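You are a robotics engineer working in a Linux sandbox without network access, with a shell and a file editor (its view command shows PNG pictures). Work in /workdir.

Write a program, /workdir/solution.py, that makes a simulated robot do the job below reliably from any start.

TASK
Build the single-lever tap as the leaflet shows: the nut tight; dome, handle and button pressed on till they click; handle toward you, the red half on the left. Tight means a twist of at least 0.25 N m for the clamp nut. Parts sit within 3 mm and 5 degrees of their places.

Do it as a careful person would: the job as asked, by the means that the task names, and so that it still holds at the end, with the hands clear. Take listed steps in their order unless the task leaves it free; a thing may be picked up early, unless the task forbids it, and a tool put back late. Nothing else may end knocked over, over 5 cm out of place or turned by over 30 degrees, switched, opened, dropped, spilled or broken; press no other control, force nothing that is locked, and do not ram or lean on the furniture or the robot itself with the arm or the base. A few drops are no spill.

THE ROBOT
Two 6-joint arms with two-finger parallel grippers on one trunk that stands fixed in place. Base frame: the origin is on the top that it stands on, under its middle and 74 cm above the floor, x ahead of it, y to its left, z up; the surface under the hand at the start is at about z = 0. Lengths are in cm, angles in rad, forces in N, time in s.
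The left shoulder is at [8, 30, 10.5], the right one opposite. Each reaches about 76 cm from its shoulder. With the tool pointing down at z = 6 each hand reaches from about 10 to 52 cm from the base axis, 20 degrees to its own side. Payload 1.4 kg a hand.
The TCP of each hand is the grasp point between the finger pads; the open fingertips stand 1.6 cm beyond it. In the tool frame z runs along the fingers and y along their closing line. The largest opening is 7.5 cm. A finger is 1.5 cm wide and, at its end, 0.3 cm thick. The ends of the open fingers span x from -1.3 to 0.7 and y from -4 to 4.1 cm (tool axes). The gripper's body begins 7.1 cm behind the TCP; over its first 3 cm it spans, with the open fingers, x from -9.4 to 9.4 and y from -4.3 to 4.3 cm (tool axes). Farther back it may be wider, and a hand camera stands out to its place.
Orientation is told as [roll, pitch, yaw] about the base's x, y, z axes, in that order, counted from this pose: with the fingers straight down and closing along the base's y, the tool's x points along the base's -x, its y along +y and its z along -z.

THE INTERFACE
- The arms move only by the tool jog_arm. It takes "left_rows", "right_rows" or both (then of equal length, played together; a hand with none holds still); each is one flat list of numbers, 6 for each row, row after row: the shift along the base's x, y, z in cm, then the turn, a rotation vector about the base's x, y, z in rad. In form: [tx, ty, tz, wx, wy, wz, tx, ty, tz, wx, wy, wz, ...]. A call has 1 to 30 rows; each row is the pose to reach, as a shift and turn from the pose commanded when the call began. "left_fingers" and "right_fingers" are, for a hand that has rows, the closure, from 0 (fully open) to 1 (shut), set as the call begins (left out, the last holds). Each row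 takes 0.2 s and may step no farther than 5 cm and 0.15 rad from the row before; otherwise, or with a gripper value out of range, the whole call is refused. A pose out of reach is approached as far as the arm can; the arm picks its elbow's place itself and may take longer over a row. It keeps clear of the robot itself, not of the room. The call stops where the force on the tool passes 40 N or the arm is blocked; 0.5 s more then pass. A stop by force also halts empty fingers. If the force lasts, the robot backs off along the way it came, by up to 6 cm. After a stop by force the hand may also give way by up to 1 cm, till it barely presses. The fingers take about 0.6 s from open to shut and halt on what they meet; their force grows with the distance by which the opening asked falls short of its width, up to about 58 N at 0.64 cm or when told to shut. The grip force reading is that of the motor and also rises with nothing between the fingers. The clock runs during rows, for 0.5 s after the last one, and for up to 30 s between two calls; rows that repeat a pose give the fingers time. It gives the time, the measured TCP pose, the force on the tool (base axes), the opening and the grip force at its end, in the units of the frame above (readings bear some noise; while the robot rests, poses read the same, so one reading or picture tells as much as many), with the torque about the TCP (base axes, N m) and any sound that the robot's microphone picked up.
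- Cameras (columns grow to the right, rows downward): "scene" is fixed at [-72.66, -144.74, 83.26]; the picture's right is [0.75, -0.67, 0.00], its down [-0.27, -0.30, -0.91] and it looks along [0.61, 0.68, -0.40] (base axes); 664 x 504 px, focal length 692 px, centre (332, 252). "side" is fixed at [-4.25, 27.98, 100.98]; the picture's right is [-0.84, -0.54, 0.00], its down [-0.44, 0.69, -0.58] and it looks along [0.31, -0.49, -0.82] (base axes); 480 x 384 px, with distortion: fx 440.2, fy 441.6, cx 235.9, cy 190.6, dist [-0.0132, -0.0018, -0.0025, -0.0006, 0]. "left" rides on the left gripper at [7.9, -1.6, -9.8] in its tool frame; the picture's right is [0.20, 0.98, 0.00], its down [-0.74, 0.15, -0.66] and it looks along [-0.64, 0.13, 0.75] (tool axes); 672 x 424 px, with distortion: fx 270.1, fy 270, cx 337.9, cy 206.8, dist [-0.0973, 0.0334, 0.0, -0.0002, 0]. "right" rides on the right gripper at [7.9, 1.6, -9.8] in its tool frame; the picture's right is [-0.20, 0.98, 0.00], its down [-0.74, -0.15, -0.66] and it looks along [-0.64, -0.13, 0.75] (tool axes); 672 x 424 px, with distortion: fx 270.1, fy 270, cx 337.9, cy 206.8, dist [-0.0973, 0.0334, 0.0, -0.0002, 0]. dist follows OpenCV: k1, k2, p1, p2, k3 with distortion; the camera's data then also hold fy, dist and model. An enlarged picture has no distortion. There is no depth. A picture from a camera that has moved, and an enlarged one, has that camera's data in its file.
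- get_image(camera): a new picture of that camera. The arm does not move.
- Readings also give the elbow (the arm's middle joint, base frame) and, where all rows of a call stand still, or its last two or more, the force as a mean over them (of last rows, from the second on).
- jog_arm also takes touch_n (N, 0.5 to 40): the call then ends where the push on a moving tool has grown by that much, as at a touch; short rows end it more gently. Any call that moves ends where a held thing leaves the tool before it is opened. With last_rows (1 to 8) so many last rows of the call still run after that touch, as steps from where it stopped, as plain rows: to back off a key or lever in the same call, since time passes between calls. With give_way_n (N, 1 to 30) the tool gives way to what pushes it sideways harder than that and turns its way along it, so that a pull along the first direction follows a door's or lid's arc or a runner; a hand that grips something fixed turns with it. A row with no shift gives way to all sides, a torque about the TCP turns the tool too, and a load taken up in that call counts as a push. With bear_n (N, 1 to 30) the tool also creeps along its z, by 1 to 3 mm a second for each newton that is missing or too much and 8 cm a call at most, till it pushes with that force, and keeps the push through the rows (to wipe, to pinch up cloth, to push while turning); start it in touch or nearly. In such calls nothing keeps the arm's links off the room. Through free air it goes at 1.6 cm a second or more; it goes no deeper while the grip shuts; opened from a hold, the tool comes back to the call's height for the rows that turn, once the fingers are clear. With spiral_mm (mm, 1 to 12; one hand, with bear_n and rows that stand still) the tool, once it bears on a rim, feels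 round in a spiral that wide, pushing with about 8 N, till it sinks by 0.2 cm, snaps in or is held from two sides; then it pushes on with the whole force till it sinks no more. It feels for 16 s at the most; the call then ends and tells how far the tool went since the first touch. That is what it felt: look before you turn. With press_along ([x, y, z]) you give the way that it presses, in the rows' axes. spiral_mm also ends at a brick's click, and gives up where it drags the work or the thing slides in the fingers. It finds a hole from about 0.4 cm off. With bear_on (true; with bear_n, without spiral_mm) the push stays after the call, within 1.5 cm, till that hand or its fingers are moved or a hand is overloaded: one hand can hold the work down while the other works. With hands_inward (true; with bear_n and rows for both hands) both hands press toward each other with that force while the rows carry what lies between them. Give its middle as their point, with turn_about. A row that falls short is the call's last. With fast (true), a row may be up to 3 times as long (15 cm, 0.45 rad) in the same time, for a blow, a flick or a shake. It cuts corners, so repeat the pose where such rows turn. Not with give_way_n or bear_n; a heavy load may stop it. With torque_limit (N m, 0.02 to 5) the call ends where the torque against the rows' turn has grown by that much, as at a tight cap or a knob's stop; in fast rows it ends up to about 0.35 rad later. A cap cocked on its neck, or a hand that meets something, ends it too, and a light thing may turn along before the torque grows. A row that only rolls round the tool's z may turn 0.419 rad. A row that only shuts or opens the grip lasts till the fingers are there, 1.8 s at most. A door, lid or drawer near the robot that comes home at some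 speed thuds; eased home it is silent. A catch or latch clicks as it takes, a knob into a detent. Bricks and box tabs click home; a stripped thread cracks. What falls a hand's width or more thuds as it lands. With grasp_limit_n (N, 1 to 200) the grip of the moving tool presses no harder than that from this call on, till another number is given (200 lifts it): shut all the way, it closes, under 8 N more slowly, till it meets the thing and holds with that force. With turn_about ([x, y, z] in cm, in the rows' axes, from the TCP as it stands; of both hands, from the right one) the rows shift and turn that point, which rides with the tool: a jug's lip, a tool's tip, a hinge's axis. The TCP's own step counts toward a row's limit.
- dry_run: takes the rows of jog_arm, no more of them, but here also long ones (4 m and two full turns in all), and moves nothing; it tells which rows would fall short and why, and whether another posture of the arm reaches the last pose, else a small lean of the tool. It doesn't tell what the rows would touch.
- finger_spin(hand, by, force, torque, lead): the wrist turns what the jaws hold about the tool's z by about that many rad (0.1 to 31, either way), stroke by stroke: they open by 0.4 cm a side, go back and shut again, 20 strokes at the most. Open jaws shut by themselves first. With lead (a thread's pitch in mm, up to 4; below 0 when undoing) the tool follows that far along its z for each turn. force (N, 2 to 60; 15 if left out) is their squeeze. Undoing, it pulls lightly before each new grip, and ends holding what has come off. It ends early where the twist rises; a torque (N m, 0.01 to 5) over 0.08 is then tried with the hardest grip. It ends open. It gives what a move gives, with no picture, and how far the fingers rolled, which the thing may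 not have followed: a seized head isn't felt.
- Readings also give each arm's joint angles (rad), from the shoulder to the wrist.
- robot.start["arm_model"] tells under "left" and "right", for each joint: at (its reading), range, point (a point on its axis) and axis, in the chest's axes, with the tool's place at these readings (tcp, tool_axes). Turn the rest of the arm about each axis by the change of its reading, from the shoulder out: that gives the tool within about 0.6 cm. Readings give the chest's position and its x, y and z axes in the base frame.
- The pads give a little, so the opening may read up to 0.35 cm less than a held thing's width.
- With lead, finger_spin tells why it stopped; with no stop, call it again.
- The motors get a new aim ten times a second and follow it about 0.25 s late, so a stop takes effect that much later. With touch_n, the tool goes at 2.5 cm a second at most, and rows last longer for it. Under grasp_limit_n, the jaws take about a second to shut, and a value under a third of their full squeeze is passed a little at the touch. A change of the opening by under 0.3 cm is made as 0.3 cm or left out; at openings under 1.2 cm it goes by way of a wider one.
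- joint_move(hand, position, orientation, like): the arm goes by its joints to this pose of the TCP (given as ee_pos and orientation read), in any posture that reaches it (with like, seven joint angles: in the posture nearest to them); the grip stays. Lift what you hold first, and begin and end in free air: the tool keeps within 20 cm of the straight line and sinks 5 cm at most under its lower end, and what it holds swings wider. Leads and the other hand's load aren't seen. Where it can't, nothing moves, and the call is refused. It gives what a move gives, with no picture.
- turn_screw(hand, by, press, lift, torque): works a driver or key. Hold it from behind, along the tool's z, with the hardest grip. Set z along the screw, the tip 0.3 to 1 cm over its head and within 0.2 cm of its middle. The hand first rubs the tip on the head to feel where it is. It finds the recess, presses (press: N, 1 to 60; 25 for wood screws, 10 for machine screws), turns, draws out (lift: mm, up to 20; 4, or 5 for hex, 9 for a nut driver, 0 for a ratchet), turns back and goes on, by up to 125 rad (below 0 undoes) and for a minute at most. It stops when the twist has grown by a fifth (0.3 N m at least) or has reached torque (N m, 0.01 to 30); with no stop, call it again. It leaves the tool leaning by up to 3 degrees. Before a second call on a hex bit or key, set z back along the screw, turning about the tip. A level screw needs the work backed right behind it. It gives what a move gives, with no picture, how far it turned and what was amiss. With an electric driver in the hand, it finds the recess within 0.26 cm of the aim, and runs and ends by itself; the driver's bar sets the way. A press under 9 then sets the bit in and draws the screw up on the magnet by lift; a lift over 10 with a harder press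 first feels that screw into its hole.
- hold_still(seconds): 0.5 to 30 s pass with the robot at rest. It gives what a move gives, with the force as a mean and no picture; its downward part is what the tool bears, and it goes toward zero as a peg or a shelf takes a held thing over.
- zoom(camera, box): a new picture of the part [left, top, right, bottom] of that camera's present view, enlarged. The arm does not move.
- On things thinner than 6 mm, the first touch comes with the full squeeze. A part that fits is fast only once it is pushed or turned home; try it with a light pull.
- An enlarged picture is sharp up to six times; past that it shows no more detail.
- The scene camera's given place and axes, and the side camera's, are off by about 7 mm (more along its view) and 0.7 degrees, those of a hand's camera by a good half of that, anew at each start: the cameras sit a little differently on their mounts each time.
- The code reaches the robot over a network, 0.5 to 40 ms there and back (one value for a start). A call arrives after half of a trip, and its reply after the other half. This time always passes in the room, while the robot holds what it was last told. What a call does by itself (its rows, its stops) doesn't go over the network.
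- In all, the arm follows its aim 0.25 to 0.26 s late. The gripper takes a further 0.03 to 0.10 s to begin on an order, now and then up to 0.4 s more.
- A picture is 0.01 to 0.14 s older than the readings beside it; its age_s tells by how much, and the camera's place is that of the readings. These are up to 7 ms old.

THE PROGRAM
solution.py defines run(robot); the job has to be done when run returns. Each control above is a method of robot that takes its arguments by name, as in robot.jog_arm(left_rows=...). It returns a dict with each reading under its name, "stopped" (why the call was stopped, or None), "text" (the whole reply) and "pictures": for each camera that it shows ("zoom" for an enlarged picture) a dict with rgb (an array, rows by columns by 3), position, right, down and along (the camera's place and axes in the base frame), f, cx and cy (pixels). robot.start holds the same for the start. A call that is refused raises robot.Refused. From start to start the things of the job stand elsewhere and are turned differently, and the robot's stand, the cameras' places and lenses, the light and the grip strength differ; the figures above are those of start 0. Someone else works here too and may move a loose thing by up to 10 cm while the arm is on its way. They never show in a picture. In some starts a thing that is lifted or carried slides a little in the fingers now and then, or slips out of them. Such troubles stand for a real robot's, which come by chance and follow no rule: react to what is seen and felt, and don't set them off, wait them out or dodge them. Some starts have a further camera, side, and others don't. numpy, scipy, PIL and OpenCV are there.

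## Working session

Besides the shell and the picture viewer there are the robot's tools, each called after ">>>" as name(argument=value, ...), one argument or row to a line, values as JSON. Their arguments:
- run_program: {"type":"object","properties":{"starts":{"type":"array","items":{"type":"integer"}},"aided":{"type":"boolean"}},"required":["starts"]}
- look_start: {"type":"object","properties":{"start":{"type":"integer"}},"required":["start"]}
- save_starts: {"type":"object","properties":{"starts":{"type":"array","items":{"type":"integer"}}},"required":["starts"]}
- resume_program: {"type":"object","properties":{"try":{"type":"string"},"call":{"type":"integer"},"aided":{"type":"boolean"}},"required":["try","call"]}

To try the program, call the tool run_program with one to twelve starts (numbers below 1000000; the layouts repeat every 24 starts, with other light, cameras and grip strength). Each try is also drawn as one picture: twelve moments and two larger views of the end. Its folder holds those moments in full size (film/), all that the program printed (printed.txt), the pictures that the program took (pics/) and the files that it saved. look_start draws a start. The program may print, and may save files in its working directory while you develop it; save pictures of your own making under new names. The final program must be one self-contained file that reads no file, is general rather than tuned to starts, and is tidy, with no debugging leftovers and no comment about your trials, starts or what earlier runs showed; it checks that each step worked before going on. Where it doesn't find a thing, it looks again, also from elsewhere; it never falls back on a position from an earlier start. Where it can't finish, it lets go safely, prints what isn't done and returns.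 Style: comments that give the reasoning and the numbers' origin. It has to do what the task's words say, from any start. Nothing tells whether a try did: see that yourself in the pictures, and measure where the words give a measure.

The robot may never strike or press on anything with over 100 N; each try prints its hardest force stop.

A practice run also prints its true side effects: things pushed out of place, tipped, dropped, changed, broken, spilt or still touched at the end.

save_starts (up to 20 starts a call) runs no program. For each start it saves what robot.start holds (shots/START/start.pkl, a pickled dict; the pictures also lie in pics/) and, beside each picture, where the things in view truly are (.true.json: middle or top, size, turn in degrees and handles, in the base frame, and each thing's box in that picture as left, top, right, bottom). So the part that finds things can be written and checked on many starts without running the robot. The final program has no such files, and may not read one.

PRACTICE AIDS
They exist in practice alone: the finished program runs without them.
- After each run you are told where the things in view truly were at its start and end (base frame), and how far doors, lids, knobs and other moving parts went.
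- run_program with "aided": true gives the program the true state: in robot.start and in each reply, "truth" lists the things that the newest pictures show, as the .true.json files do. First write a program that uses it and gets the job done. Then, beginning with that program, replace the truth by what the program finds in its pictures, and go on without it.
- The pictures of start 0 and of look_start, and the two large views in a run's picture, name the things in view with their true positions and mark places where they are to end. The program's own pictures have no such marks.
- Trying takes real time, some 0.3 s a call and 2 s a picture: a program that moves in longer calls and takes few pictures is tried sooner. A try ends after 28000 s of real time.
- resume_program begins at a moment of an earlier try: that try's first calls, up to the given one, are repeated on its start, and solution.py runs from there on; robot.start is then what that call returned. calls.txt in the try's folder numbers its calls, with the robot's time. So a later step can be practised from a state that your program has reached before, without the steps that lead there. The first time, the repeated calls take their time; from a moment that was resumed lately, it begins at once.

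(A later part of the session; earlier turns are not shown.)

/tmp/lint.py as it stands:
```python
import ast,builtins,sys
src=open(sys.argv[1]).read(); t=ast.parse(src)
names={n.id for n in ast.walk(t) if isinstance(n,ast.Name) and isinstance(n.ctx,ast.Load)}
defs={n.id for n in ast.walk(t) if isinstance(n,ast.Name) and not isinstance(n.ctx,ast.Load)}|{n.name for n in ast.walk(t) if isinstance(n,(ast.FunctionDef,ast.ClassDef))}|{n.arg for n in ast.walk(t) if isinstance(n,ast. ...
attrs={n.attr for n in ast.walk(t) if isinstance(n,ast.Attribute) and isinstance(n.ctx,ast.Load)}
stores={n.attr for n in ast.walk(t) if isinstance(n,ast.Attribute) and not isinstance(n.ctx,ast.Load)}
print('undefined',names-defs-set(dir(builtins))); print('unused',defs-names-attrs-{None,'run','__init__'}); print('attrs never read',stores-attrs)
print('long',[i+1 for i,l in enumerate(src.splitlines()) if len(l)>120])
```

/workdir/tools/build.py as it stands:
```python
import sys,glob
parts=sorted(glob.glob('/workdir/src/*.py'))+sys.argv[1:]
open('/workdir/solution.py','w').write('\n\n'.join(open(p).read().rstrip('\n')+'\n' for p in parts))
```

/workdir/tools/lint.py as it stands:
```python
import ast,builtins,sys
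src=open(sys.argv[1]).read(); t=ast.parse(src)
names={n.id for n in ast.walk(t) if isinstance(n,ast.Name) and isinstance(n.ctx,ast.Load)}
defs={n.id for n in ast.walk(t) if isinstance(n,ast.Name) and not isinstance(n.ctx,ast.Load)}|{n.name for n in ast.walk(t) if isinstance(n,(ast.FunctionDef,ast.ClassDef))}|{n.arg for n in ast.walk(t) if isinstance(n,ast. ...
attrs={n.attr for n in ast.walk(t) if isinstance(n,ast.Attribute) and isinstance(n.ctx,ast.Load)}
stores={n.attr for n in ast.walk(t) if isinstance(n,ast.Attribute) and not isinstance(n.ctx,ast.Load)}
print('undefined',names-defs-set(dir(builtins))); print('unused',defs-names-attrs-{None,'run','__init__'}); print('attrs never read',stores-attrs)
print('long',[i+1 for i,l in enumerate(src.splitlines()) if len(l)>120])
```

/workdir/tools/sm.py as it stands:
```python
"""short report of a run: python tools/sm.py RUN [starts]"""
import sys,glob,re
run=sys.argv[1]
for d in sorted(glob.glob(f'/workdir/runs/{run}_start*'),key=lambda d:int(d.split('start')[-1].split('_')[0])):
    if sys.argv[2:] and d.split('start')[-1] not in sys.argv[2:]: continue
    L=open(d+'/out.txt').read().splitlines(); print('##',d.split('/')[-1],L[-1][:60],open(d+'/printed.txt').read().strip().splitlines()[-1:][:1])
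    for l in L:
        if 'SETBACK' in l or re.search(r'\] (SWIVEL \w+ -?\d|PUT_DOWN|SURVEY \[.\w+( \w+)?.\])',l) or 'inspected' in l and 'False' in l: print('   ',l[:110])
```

>>> run_program(
  starts=[3006,3012,3036,3017,3008,3004,3019,3018,3020,3003,3000,3013],
  aided=true,
)

```text
start 3006: the program ran to its end; ended at 855 s after 451 calls; force stops 0; side effects: none; picture: runs/043_start3006/film.png
truly, at the start (base frame, cm): base ring middle [26.6, 37.3, 0.6], turned 148.0 degrees; glide ring middle [33.1, 58.0, 1.8], turned -6.0 degrees; tap spout middle [21.1, 57.1, 2.6], turned -178.0 degrees; glide ring middle [32.1, 49.0, 1.8], turned -6.0 degrees; tap cartridge middle [14.4, 1.3, 3.0], turned 159.0 degrees; clamp nut middle [25.7, 19.0, 1.3], turned -61.0 degrees; dome cover middle [30.1, -10.7, 1.8], turned -155.0 degrees; tap handle middle [47.5, 21.8, 1.7], turned -73.0 degrees; red and blue button middle [41.6, -7.2, 0.5], turned 12.0 degrees; peg board middle [44.0, 54.5, 2.9], turned -90.0 degrees; ribbed board middle [32.6, 53.5, 0.8], turned -96.0 degrees; single-lever tap leaflet middle [66.2, 12.8, 13.3], turned -91.0 degrees
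truly, at the end (base frame, cm): base ring middle [37.0, 24.5, 2.3], turned 120.0 degrees; glide ring middle [37.0, 24.5, 8.4], turned -22.0 degrees; tap spout middle [29.4, 24.5, 7.7], turned -90.0 degrees; glide ring middle [37.0, 24.5, 3.1], turned -45.0 degrees; tap cartridge middle [36.8, 24.5, 11.0], turned -90.0 degrees; clamp nut middle [37.0, 24.5, 10.5], turned -13.0 degrees; dome cover middle [37.0, 24.5, 10.4], turned -105.0 degrees; tap handle middle [33.8, 24.5, 14.4], turned -90.0 degrees; red and blue button middle [36.9, 24.5, 15.2], turned -90.0 degrees; ribbed board middle [32.6, 53.5, 0.8], turned -96.0 degrees; peg board middle [44.0, 54.5, 2.9], turned -90.0 degrees
The tap is built.

start 3012: the program ran to its end; ended at 975 s after 522 calls; force stops 0; side effects: none; picture: runs/043_start3012/film.png
truly, at the start (base frame, cm): base ring middle [38.6, 9.8, 0.6], turned 22.0 degrees; glide ring middle [56.9, 45.9, 1.8], turned -54.0 degrees; tap spout middle [33.5, 27.9, 2.2], turned 151.0 degrees; glide ring middle [49.6, 40.5, 1.8], turned -54.0 degrees; tap cartridge middle [46.7, 11.5, 3.0], turned -134.0 degrees; clamp nut middle [22.8, -1.8, 1.3], turned -147.0 degrees; dome cover middle [9.9, -7.2, 1.8], turned -45.0 degrees; tap handle middle [16.4, 15.4, 1.7], turned -69.0 degrees; red and blue button middle [11.6, 3.0, 0.5], turned 157.0 degrees; ribbed board middle [53.2, 43.2, 0.8], turned -144.0 degrees; peg board middle [62.6, 35.7, 2.9], turned -135.0 degrees; single-lever tap leaflet middle [64.1, 5.6, 13.3], turned -135.0 degrees
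truly, at the end (base frame, cm): base ring middle [36.4, 19.4, 2.3], turned 37.0 degrees; glide ring middle [36.5, 19.4, 8.4], turned -53.0 degrees; tap spout middle [31.0, 24.9, 7.7], turned -135.0 degrees; glide ring middle [36.5, 19.4, 3.1], turned -38.0 degrees; tap cartridge middle [36.2, 19.6, 11.0], turned -136.0 degrees; clamp nut middle [36.4, 19.4, 10.5], turned -122.0 degrees; dome cover middle [36.4, 19.4, 10.4], turned -94.0 degrees; tap handle middle [34.2, 21.7, 14.4], turned -135.0 degrees; red and blue button middle [36.3, 19.4, 15.2], turned -135.0 degrees; ribbed board middle [53.2, 43.2, 0.8], turned -144.0 degrees
dome: the dome isn't where it was
The tap is built.

start 3036: the program ran to its end; ended at 1099 s after 581 calls; force stops 0; side effects: none; picture: runs/043_start3036/film.png
truly, at the start (base frame, cm): base ring middle [38.6, 9.8, 0.6], turned 22.0 degrees; glide ring middle [56.9, 45.9, 1.8], turned -54.0 degrees; tap spout middle [33.5, 27.9, 2.2], turned 151.0 degrees; glide ring middle [49.6, 40.5, 1.8], turned -54.0 degrees; tap cartridge middle [46.7, 11.5, 3.0], turned -134.0 degrees; clamp nut middle [22.8, -1.8, 1.3], turned -147.0 degrees; dome cover middle [9.9, -7.2, 1.8], turned -45.0 degrees; tap handle middle [16.4, 15.4, 1.7], turned -69.0 degrees; red and blue button middle [11.6, 3.0, 0.5], turned 157.0 degrees; ribbed board middle [53.2, 43.2, 0.8], turned -144.0 degrees; peg board middle [62.6, 35.7, 2.9], turned -135.0 degrees; single-lever tap leaflet middle [64.1, 5.6, 13.3], turned -135.0 degrees
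truly, at the end (base frame, cm): base ring middle [36.4, 19.4, 2.3], turned 38.0 degrees; glide ring middle [36.4, 19.4, 8.4], turned -53.0 degrees; tap spout middle [31.0, 24.9, 7.7], turned -135.0 degrees; glide ring middle [36.5, 19.4, 3.1], turned -38.0 degrees; tap cartridge middle [36.3, 19.6, 11.0], turned -136.0 degrees; clamp nut middle [36.4, 19.4, 10.5], turned -123.0 degrees; dome cover middle [36.4, 19.4, 10.4], turned 62.0 degrees; tap handle middle [34.2, 21.7, 14.4], turned -135.0 degrees; red and blue button middle [36.4, 19.5, 15.2], turned -134.0 degrees; ribbed board middle [53.2, 43.2, 0.8], turned -144.0 degrees
spout: stopped in row 11 (left hand): the held thing left the tool; the commanded pose is now the measured one
spout: stopped in row 14 (left hand): the held thing left the tool; the commanded pose is now the measured one
dome: the dome isn't where it was
handle: stopped in row 6 (left hand): the held thing left the tool; the commanded pose is now the measured one
The tap is built.

start 3017: the program ran to its end; ended at 763 s after 438 calls; force stops 0; side effects: none; picture: runs/043_start3017/film.png
truly, at the start (base frame, cm): base ring middle [51.2, 24.4, 0.6], turned -110.0 degrees; glide ring middle [49.2, 45.7, 1.8], turned -43.0 degrees; tap spout middle [29.3, 28.2, 2.6], turned -70.0 degrees; glide ring middle [43.1, 39.1, 1.8], turned -43.0 degrees; tap cartridge middle [28.4, 8.8, 3.0], turned -135.0 degrees; clamp nut middle [-4.9, 16.0, 1.3], turned 157.0 degrees; dome cover middle [8.4, -10.8, 1.8], turned 177.0 degrees; tap handle middle [38.8, 11.1, 1.7], turned -156.0 degrees; red and blue button middle [13.2, -4.9, 0.5], turned -178.0 degrees; ribbed board middle [46.2, 42.4, 0.8], turned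 -133.0 degrees; peg board middle [62.6, 35.7, 2.9], turned -135.0 degrees; single-lever tap leaflet middle [50.9, -3.1, 13.3], turned -130.0 degrees
truly, at the end (base frame, cm): base ring middle [36.5, 19.5, 2.3], turned -127.0 degrees; glide ring middle [36.4, 19.4, 8.4], turned -55.0 degrees; tap spout middle [31.0, 24.8, 7.7], turned -135.0 degrees; glide ring middle [36.4, 19.4, 3.1], turned -45.0 degrees; tap cartridge middle [36.2, 19.6, 11.0], turned -135.0 degrees; clamp nut middle [36.4, 19.4, 10.5], turned -154.0 degrees; dome cover middle [36.4, 19.4, 10.5], turned -91.0 degrees; tap handle middle [34.2, 21.7, 14.4], turned -136.0 degrees; red and blue button middle [36.3, 19.4, 15.2], turned -135.0 degrees; single-lever tap leaflet middle [50.9, -3.1, 13.3], turned -130.0 degrees; ribbed board middle [46.2, 42.4, 0.8], turned -133.0 degrees
The tap is built.

start 3008: the program ran to its end; ended at 887 s after 485 calls; force stops 0; side effects: none; picture: runs/043_start3008/film.png
truly, at the start (base frame, cm): base ring middle [52.1, 20.3, 0.6], turned 135.0 degrees; glide ring middle [38.5, 51.0, 1.8], turned -16.0 degrees; tap spout middle [65.6, 30.3, 2.6], turned -61.0 degrees; glide ring middle [36.0, 42.4, 1.8], turned -16.0 degrees; tap cartridge middle [25.8, 5.4, 3.0], turned 69.0 degrees; clamp nut middle [43.3, 14.4, 1.3], turned 148.0 degrees; dome cover middle [15.8, 13.6, 1.8], turned 6.0 degrees; tap handle middle [38.5, 30.3, 1.7], turned -41.0 degrees; red and blue button middle [18.1, -7.2, 0.5], turned -168.0 degrees; ribbed board middle [37.3, 46.7, 0.8], turned -106.0 degrees; peg board middle [65.7, 34.7, 2.9], turned -128.0 degrees; single-lever tap leaflet middle [54.0, -1.5, 13.3], turned -136.0 degrees
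truly, at the end (base frame, cm): base ring middle [36.4, 19.4, 2.3], turned 150.0 degrees; glide ring middle [36.4, 19.5, 8.4], turned -59.0 degrees; tap spout middle [31.0, 24.8, 7.7], turned -134.0 degrees; glide ring middle [36.4, 19.4, 3.1], turned -44.0 degrees; tap cartridge middle [36.2, 19.6, 11.0], turned -136.0 degrees; clamp nut middle [36.4, 19.4, 10.5], turned 135.0 degrees; dome cover middle [36.4, 19.4, 10.4], turned 6.0 degrees; tap handle middle [34.1, 21.7, 14.4], turned -135.0 degrees; red and blue button middle [36.3, 19.5, 15.2], turned -135.0 degrees; ribbed board middle [37.3, 46.7, 0.8], turned -106.0 degrees; single-lever tap leaflet middle [54.0, -1.5, 13.3], turned -136.0 degrees
nut: the nut isn't where it was
The tap is built.

start 3004: the program ran to its end; ended at 1018 s after 561 calls; force stops 0; side effects: none; picture: runs/043_start3004/film.png
truly, at the start (base frame, cm): base ring middle [41.0, 35.4, 0.6], turned -45.0 degrees; glide ring middle [46.5, 56.2, 1.8], turned -31.0 degrees; tap spout middle [40.4, 33.7, 2.3], turned 143.0 degrees; glide ring middle [41.8, 48.4, 1.8], turned -31.0 degrees; tap cartridge middle [49.2, 19.5, 3.0], turned 69.0 degrees; clamp nut middle [19.5, 12.8, 1.3], turned -163.0 degrees; dome cover middle [26.1, -1.1, 1.8], turned 112.0 degrees; tap handle middle [42.1, 10.0, 1.7], turned -43.0 degrees; red and blue button middle [32.2, 10.1, 0.5], turned -65.0 degrees; peg board middle [62.6, 35.7, 2.9], turned -135.0 degrees; ribbed board middle [44.1, 52.3, 0.8], turned -121.0 degrees; single-lever tap leaflet middle [50.9, -5.2, 13.3], turned -136.0 degrees
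truly, at the end (base frame, cm): base ring middle [36.4, 19.4, 2.3], turned -68.0 degrees; glide ring middle [36.4, 19.5, 8.3], turned -59.0 degrees; tap spout middle [31.1, 24.9, 7.7], turned -136.0 degrees; glide ring middle [36.4, 19.4, 3.1], turned -45.0 degrees; tap cartridge middle [36.2, 19.6, 11.0], turned -135.0 degrees; clamp nut middle [36.4, 19.4, 10.5], turned -131.0 degrees; dome cover middle [36.4, 19.4, 10.4], turned -151.0 degrees; tap handle middle [34.1, 21.7, 14.4], turned -135.0 degrees; red and blue button middle [36.3, 19.5, 15.2], turned -135.0 degrees; ribbed board middle [44.1, 52.3, 0.8], turned -121.0 degrees; single-lever tap leaflet middle [50.9, -5.2, 13.3], turned -136.0 degrees
dome: the fingers didn't shut on the dome
The tap is built.

start 3019: the program ran to its end; ended at 893 s after 466 calls; force stops 0; side effects: none; picture: runs/043_start3019/film.png
truly, at the start (base frame, cm): base ring middle [26.4, 27.2, 0.6], turned 165.0 degrees; glide ring middle [28.7, 49.3, 1.8], turned -35.0 degrees; tap spout middle [17.9, 12.3, 2.6], turned -52.0 degrees; glide ring middle [23.5, 41.9, 1.8], turned -35.0 degrees; tap cartridge middle [20.5, -2.5, 3.0], turned 179.0 degrees; clamp nut middle [44.8, -5.6, 1.3], turned -108.0 degrees; dome cover middle [56.0, -16.6, 1.8], turned -126.0 degrees; tap handle middle [44.9, 16.4, 1.7], turned 177.0 degrees; red and blue button middle [29.9, -5.5, 0.5], turned 91.0 degrees; peg board middle [44.0, 44.5, 2.9], turned -90.0 degrees; ribbed board middle [26.1, 45.6, 0.8], turned -125.0 degrees; single-lever tap leaflet middle [64.0, 14.2, 13.3], turned -91.0 degrees
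truly, at the end (base frame, cm): base ring middle [37.0, 14.6, 2.3], turned 114.0 degrees; glide ring middle [36.9, 14.5, 8.4], turned -38.0 degrees; tap spout middle [29.4, 14.6, 7.7], turned -90.0 degrees; glide ring middle [37.1, 14.4, 3.1], turned -53.0 degrees; tap cartridge middle [36.8, 14.6, 11.0], turned -90.0 degrees; clamp nut middle [37.0, 14.5, 10.5], turned -125.0 degrees; dome cover middle [37.0, 14.5, 10.4], turned -52.0 degrees; tap handle middle [33.8, 14.6, 14.4], turned -90.0 degrees; red and blue button middle [36.9, 14.6, 15.2], turned -90.0 degrees; ribbed board middle [26.1, 45.6, 0.8], turned -125.0 degrees; peg board middle [44.0, 44.5, 2.9], turned -90.0 degrees
The tap is built.

start 3018: the program ran to its end; ended at 952 s after 531 calls; force stops 0; side effects: none; picture: runs/043_start3018/film.png
truly, at the start (base frame, cm): base ring middle [43.5, -16.3, 0.6], turned -155.0 degrees; glide ring middle [71.4, 8.9, 1.8], turned -81.0 degrees; tap spout middle [42.8, 5.3, 2.6], turned -66.0 degrees; glide ring middle [62.6, 7.5, 1.8], turned -81.0 degrees; tap cartridge middle [29.5, -5.0, 3.0], turned -20.0 degrees; clamp nut middle [33.9, -17.8, 1.3], turned 102.0 degrees; dome cover middle [23.7, 5.5, 1.8], turned -140.0 degrees; tap handle middle [22.9, -18.3, 1.7], turned 158.0 degrees; red and blue button middle [18.2, 16.0, 0.5], turned -83.0 degrees; single-lever tap leaflet middle [46.1, -36.1, 13.3], turned 180.0 degrees; ribbed board middle [67.0, 8.2, 0.8], turned -171.0 degrees; peg board middle [74.5, -14.0, 2.9], turned -180.0 degrees
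truly, at the end (base frame, cm): base ring middle [44.5, -7.1, 2.3], turned -172.0 degrees; glide ring middle [44.4, -7.0, 8.3], turned -106.0 degrees; tap spout middle [44.4, 0.6, 7.7], turned -179.0 degrees; glide ring middle [44.5, -7.1, 3.1], turned -81.0 degrees; tap cartridge middle [44.5, -6.9, 11.0], turned -179.0 degrees; clamp nut middle [44.5, -7.0, 10.5], turned 91.0 degrees; dome cover middle [44.5, -7.0, 10.5], turned 179.0 degrees; tap handle middle [44.5, -3.9, 14.4], turned -180.0 degrees; red and blue button middle [44.5, -7.1, 15.2], turned -180.0 degrees; single-lever tap leaflet middle [46.1, -36.1, 13.3], turned 180.0 degrees
The tap is built.

start 3020: the program ran to its end; ended at 803 s after 441 calls; force stops 0; side effects: none; picture: runs/043_start3020/film.png
truly, at the start (base frame, cm): base ring middle [24.3, 27.9, 0.6], turned 141.0 degrees; glide ring middle [45.3, 50.4, 1.8], turned -41.0 degrees; tap spout middle [60.3, 34.5, 5.8], turned 163.0 degrees; glide ring middle [39.5, 43.5, 1.8], turned -41.0 degrees; tap cartridge middle [19.5, -0.1, 3.0], turned 35.0 degrees; clamp nut middle [19.7, 20.1, 1.3], turned 139.0 degrees; dome cover middle [4.4, 10.3, 1.8], turned 47.0 degrees; tap handle middle [30.7, 2.0, 1.7], turned 0.0 degrees; red and blue button middle [25.2, 8.7, 0.5], turned 155.0 degrees; ribbed board middle [42.4, 46.9, 0.8], turned -131.0 degrees; peg board middle [60.0, 33.4, 2.9], turned -107.0 degrees; single-lever tap leaflet middle [55.3, -0.2, 13.3], turned -135.0 degrees
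truly, at the end (base frame, cm): base ring middle [36.4, 19.5, 2.3], turned 172.0 degrees; glide ring middle [36.4, 19.4, 8.4], turned -52.0 degrees; tap spout middle [30.9, 24.7, 7.7], turned -134.0 degrees; glide ring middle [36.5, 19.4, 3.1], turned -38.0 degrees; tap cartridge middle [36.2, 19.6, 11.0], turned -136.0 degrees; clamp nut middle [36.4, 19.4, 10.5], turned 87.0 degrees; dome cover middle [36.4, 19.4, 10.4], turned -98.0 degrees; tap handle middle [34.1, 21.7, 14.4], turned -135.0 degrees; red and blue button middle [36.3, 19.5, 15.2], turned -135.0 degrees; ribbed board middle [42.4, 46.9, 0.8], turned -131.0 degrees; single-lever tap leaflet middle [55.3, -0.2, 13.3], turned -135.0 degrees
The tap is built.

start 3003: the program ran to its end; ended at 948 s after 505 calls; force stops 0; side effects: none; picture: runs/043_start3003/film.png
truly, at the start (base frame, cm): base ring middle [34.1, 34.5, 0.6], turned 62.0 degrees; glide ring middle [57.6, 48.4, 1.8], turned -39.0 degrees; tap spout middle [64.4, 37.4, 5.8], turned 142.0 degrees; glide ring middle [52.0, 41.4, 1.8], turned -39.0 degrees; tap cartridge middle [43.8, 15.3, 3.0], turned 77.0 degrees; clamp nut middle [16.3, -5.4, 1.3], turned 47.0 degrees; dome cover middle [26.8, 27.0, 1.8], turned 170.0 degrees; tap handle middle [24.8, 6.1, 1.7], turned -155.0 degrees; red and blue button middle [16.7, 11.0, 0.5], turned -135.0 degrees; ribbed board middle [54.8, 44.9, 0.8], turned -129.0 degrees; peg board middle [63.7, 36.5, 2.9], turned -128.0 degrees; single-lever tap leaflet middle [52.3, -1.5, 13.3], turned -132.0 degrees
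truly, at the end (base frame, cm): base ring middle [36.4, 19.4, 2.3], turned 43.0 degrees; glide ring middle [36.4, 19.5, 8.3], turned -59.0 degrees; tap spout middle [31.0, 24.8, 7.7], turned -135.0 degrees; glide ring middle [36.4, 19.4, 3.1], turned -47.0 degrees; tap cartridge middle [36.2, 19.5, 11.0], turned -135.0 degrees; clamp nut middle [36.4, 19.4, 10.5], turned 70.0 degrees; dome cover middle [36.4, 19.4, 10.4], turned -173.0 degrees; tap handle middle [34.2, 21.7, 14.4], turned -135.0 degrees; red and blue button middle [36.4, 19.4, 15.2], turned -135.0 degrees; single-lever tap leaflet middle [52.3, -1.5, 13.3], turned -132.0 degrees
The tap is built.

start 3000: the program ran to its end; ended at 983 s after 506 calls; force stops 0; side effects: none; picture: runs/043_start3000/film.png
truly, at the start (base frame, cm): base ring middle [28.4, -24.1, 0.6], turned -95.0 degrees; glide ring middle [18.0, 5.1, 1.8], turned -12.0 degrees; tap spout middle [48.3, 15.0, 2.0], turned 94.0 degrees; glide ring middle [16.1, -3.7, 1.8], turned -12.0 degrees; tap cartridge middle [57.5, -49.3, 3.0], turned 61.0 degrees; clamp nut middle [22.6, -35.9, 1.3], turned -31.0 degrees; dome cover middle [25.8, -64.2, 1.8], turned 6.0 degrees; tap handle middle [27.0, -46.1, 1.7], turned 131.0 degrees; red and blue button middle [41.3, -34.2, 0.5], turned -99.0 degrees; single-lever tap leaflet middle [60.0, -20.2, 13.3], turned -88.0 degrees; peg board middle [41.2, 4.9, 2.9], turned -96.0 degrees; ribbed board middle [17.0, 0.7, 0.8], turned -102.0 degrees
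truly, at the end (base frame, cm): base ring middle [37.0, -25.5, 2.3], turned -82.0 degrees; glide ring middle [37.1, -25.5, 3.1], turned -135.0 degrees; tap spout middle [29.4, -25.5, 7.7], turned -90.0 degrees; glide ring middle [36.9, -25.5, 8.3], turned -158.0 degrees; tap cartridge middle [36.8, -25.5, 11.0], turned -91.0 degrees; clamp nut middle [37.0, -25.5, 10.5], turned -59.0 degrees; dome cover middle [37.0, -25.5, 10.4], turned 77.0 degrees; tap handle middle [33.8, -25.5, 14.4], turned -90.0 degrees; red and blue button middle [36.9, -25.5, 15.2], turned -91.0 degrees
cartridge: the cartridge isn't where it was
The tap is built.

start 3013: the program ran to its end; ended at 838 s after 459 calls; force stops 0; side effects: none; picture: runs/043_start3013/film.png
truly, at the start (base frame, cm): base ring middle [25.7, 3.9, 0.6], turned -47.0 degrees; glide ring middle [30.3, 33.1, 1.8], turned 17.0 degrees; tap spout middle [48.9, 32.2, 3.2], turned -137.0 degrees; glide ring middle [33.0, 24.5, 1.8], turned 17.0 degrees; tap cartridge middle [22.8, -5.7, 3.0], turned -179.0 degrees; clamp nut middle [32.5, -22.0, 1.3], turned -135.0 degrees; dome cover middle [23.9, -13.0, 1.8], turned 47.0 degrees; tap handle middle [43.1, -20.5, 1.7], turned -4.0 degrees; red and blue button middle [34.5, -33.3, 0.5], turned -24.0 degrees; peg board middle [44.4, 28.0, 2.9], turned -87.0 degrees; ribbed board middle [31.6, 28.8, 0.8], turned -73.0 degrees; single-lever tap leaflet middle [61.1, -15.9, 13.3], turned -98.0 degrees
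truly, at the end (base frame, cm): base ring middle [37.0, -5.6, 2.3], turned -68.0 degrees; glide ring middle [37.0, -5.5, 8.4], turned -30.0 degrees; tap spout middle [29.4, -5.5, 7.7], turned -90.0 degrees; glide ring middle [37.0, -5.4, 3.1], turned -18.0 degrees; tap cartridge middle [36.8, -5.5, 11.0], turned -91.0 degrees; clamp nut middle [37.0, -5.5, 10.5], turned -135.0 degrees; dome cover middle [37.0, -5.5, 10.4], turned 44.0 degrees; tap handle middle [33.8, -5.6, 14.4], turned -90.0 degrees; red and blue button middle [36.9, -5.5, 15.2], turned -90.0 degrees; ribbed board middle [31.6, 28.8, 0.8], turned -73.0 degrees; peg board middle [44.4, 28.0, 2.9], turned -87.0 degrees
dome: the fingers didn't shut on the dome
The tap is built.
```

```bash
cd /workdir; python tools/sm.py 043 | cut -c1-150; awk '/===== advance spout/{f=1} /RESULT advance spout/{f=0} f' runs/043_start3036/out.txt | grep -E "TRUE|GRIP|gripped|SETBACK|place|LET_GO|located|APPROACH" | cut -c1-170
```

```text
## 043_start3000 [506 983s] END ['The tap is built.']
    [107 192s] PUT_DOWN spout
    [197 390s] SETBACK the cartridge isn't where it was
    [197 390s] SURVEY ['cartridge']
    [215 444s] PUT_DOWN cartridge
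## 043_start3003 [505 948s] END ['The tap is built.']
    [103 175s] PUT_DOWN spout
    [178 324s] SURVEY ['cartridge']
    [197 363s] PUT_DOWN cartridge
    [376 680s] SWIVEL spout -0.90
    [420 780s] SWIVEL spout 0.00
## 043_start3004 [561 1018s] END ['The tap is built.']
    [43 65s] PUT_DOWN spout
    [229 421s] PUT_DOWN cartridge
    [430 772s] SETBACK the fingers didn't shut on the dome
## 043_start3006 [451 855s] END ['The tap is built.']
    [409 764s] PUT_DOWN button
## 043_start3008 [485 887s] END ['The tap is built.']
    [106 177s] PUT_DOWN spout
    [221 405s] SETBACK the nut isn't where it was
    [399 709s] SWIVEL spout 0.45
    [470 855s] SWIVEL spout 0.00
## 043_start3012 [522 975s] END ['The tap is built.']
    [114 194s] PUT_DOWN spout
    [192 345s] SURVEY ['cartridge']
    [393 721s] PUT_DOWN dome
    [410 762s] SETBACK the dome isn't where it was
    [410 762s] SURVEY ['dome']
## 043_start3013 [459 838s] END ['The tap is built.']
    [152 245s] SWIVEL spout 0.45
    [165 287s] SURVEY ['cartridge']
    [337 586s] SWIVEL spout 0.00
    [360 649s] SETBACK the fingers didn't shut on the dome
## 043_start3017 [438 763s] END ['The tap is built.']
## 043_start3018 [531 952s] END ['The tap is built.']
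    [160 248s] PUT_DOWN spout
## 043_start3019 [466 893s] END ['The tap is built.']
    [340 594s] PUT_DOWN dome
    [394 730s] PUT_DOWN handle
## 043_start3020 [441 803s] END ['The tap is built.']
## 043_start3036 [581 1099s] END ['The tap is built.']
    [100 166s] PUT_DOWN spout
    [128 227s] SETBACK stopped in row 11 (left hand): the held thing left the tool; the commanded pose is now the 
    [129 228s] SURVEY ['spout']
    [147 270s] PUT_DOWN spout
    [170 325s] SETBACK stopped in row 14 (left hand): the held thing left the tool; the commanded pose is now the 
    [171 326s] SURVEY ['spout']
    [240 452s] SURVEY ['cartridge']
    [444 806s] SETBACK the dome isn't where it was
    [499 948s] SETBACK stopped in row 6 (left hand): the held thing left the tool; the commanded pose is now the m
    [500 949s] SURVEY ['handle']
[91 142s] located spout off 1.32 [42.65 29.42  3.53]
[91 142s]    TRUE tap spout [33.5, 27.9, 2.2] yaw 151.0 tilt 101 [-2.0, 6.3]
[91 142s] GRIP spout left cost 7.0 VIA lean 1.20 open 3.9 at [42.65 29.42] target 
[94 152s] located spout off 0.35 [42.31 29.35  3.58]
[94 152s]    TRUE tap spout [33.5, 27.9, 2.2] yaw 151.0 tilt 101 [-2.0, 6.3]
[97 160s] gripped True 2.05 51.0 [-0.18 -0.17  2.44  0.31  1.22  0.2 ] [-0.06  0.03 -0.02  0.22 -0.09 -0.2 ]
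[100 166s]    TRUE tap spout [34.3, 27.9, 9.3] yaw 157.0 tilt 102 [4.7, 13.9]
[100 166s] place [39.48 35.33  1.07] tilt 0.40 yaw 2.65 tool lean 1.09
[102 174s]    TRUE tap spout [31.2, 39.7, 7.6] yaw -116.0 tilt 23 [-0.6, 15.8]
[108 191s] LET_GO spout [39.91 35.38  1.28]
[115 200s] located spout off 0.60 [39.63 35.21  0.94]
[115 200s]    TRUE tap spout [31.8, 39.3, 2.6] yaw -118.0 tilt 20 [-5.1, 10.4]
[115 200s] GRIP spout left cost 1.0 final lean 0.36 open 7.3 at [39.63 35.21] target [ 0.   -0.    3.35 -0.  ]
[118 207s] located spout off 0.11 [39.71 35.15  0.95]
[118 207s]    TRUE tap spout [31.8, 39.3, 2.6] yaw -118.0 tilt 20 [-5.1, 10.4]
[121 215s] gripped True 5.45 50.8 [-0.34 -0.11  2.36  0.27  1.16 -0.43] [ 0.1   0.03 -0.    0.12  0.02 -0.03]
[124 220s]    TRUE tap spout [33.6, 39.2, 5.7] yaw -115.0 tilt 42 [-4.7, 16.1]
[124 220s] APPROACH spout
[126 223s]    TRUE tap spout [33.2, 24.2, 8.6] yaw -124.0 tilt 70 [-2.9, 20.0]
[128 227s] SETBACK stopped in row 11 (left hand): the held thing left the tool; the commanded pose is now the measured one
[136 241s] located spout off 1.50 [20.48  9.58  2.74]
[136 241s]    TRUE tap spout [23.4, 17.7, 2.0] yaw 102.0 tilt 90 [-1.7, 5.7]
[136 241s] GRIP spout left cost 6.7 VIA lean 0.94 open 3.9 at [20.48  9.58] target 
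[139 254s] located spout off 0.41 [20.17  9.34  2.72]
[139 254s]    TRUE tap spout [23.4, 17.7, 2.0] yaw 102.0 tilt 90 [-1.7, 5.7]
[141 257s] located spout off 0.29 [20.27  9.46  2.75]
[141 257s]    TRUE tap spout [23.4, 17.7, 2.0] yaw 102.0 tilt 90 [-1.7, 5.7]
[144 265s] gripped True 2.05 50.9 [ 0.53  0.29  1.99  1.28  1.08 -1.35] [ 0.01 -0.01 -0.    0.26  0.22  0.57]
[147 270s]    TRUE tap spout [23.7, 17.3, 8.5] yaw 99.0 tilt 90 [4.5, 12.5]
[147 270s] place [39.64 35.59  0.94] tilt 0.35 yaw 2.62 tool lean 1.00
[149 280s]    TRUE tap spout [32.1, 39.8, 8.1] yaw -121.0 tilt 23 [-0.1, 16.3]
[155 297s] LET_GO spout [40.12 35.8   1.06]
[162 306s] located spout off 0.35 [39.85 35.7   0.94]
[162 306s]    TRUE tap spout [32.2, 39.8, 2.6] yaw -119.0 tilt 20 [-5.1, 10.3]
[162 306s] GRIP spout left cost 1.1 final lean 0.36 open 7.3 at [39.85 35.7 ] target [0.   0.   3.35 0.  ]
[165 313s] located spout off 0.13 [39.96 35.63  0.95]
[165 313s]    TRUE tap spout [32.2, 39.8, 2.6] yaw -119.0 tilt 20 [-5.1, 10.3]
[168 321s] gripped True 5.3 50.6 [-0.37 -0.07  2.3   0.35  1.07 -0.73] [ 0.02 -0.   -0.04 -0.09 -0.07  0.1 ]
[170 325s] SETBACK stopped in row 14 (left hand): the held thing left the tool; the commanded pose is now the measured one
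[178 336s] located spout off 0.37 [40.56 35.92  0.94]
[178 336s]    TRUE tap spout [32.8, 40.0, 2.6] yaw -118.0 tilt 20 [-5.1, 10.4]
[178 336s] GRIP spout left cost 1.0 final lean 0.36 open 7.3 at [40.56 35.92] target [0.   0.   3.35 0.  ]
[181 343s] located spout off 0.07 [40.64 35.93  0.95]
[181 343s]    TRUE tap spout [32.8, 40.0, 2.6] yaw -118.0 tilt 20 [-5.1, 10.4]
[184 352s] gripped True 5.3 51.4 [-0.34 -0.08  2.33  0.23  1.25 -0.17] [-0.11 -0.06  0.05 -0.15  0.32  0.  ]
[187 357s]    TRUE tap spout [33.4, 40.0, 9.6] yaw -118.0 tilt 22 [1.6, 17.6]
[187 357s] APPROACH spout
[189 360s]    TRUE tap spout [30.5, 24.8, 18.1] yaw -134.0 tilt 5 [12.7, 23.4]
[192 364s]    TRUE tap spout [30.8, 24.8, 16.1] yaw -134.0 tilt 1 [11.5, 20.7]
[205 391s]    TRUE tap spout [31.1, 24.8, 7.8] yaw -135.0 tilt 0 [3.3, 12.4]
[206 394s] LET_GO spout [36.42 19.52  3.34]
[211 401s]    TRUE tap spout [31.0, 24.8, 7.7] yaw -135.0 tilt 2 [2.9, 12.5]
```

```bash
cd /workdir && ls src && wc -l src/*.py && python tools/build.py && wc -l solution.py && cat src/*.py > /tmp/all.py && python tools/lint.py /tmp/all.py; grep -n "open(\|truth\|pickle\|import " solution.py | head -40
```

```text
a_geom.py
b_mesh.py
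c_parts.py
d_vision.py
e_space.py
f_arm.py
g_cell.py
h_plan.py
i_find.py
j_survey.py
k_handle.py
l_fit.py
m_steps.py
z_run.py
   169 src/a_geom.py
   122 src/b_mesh.py
   109 src/c_parts.py
   258 src/d_vision.py
   132 src/e_space.py
   282 src/f_arm.py
   244 src/g_cell.py
   325 src/h_plan.py
   293 src/i_find.py
   282 src/j_survey.py
   281 src/k_handle.py
   166 src/l_fit.py
   165 src/m_steps.py
    40 src/z_run.py
  2868 total
2894 solution.py
undefined set()
unused {'_'}
attrs never read set()
long []
1:import functools
2:import itertools
3:import math
5:import cv2
6:import numpy as np
7:from scipy.spatial import cKDTree
8:from scipy.spatial.transform import Rotation
```

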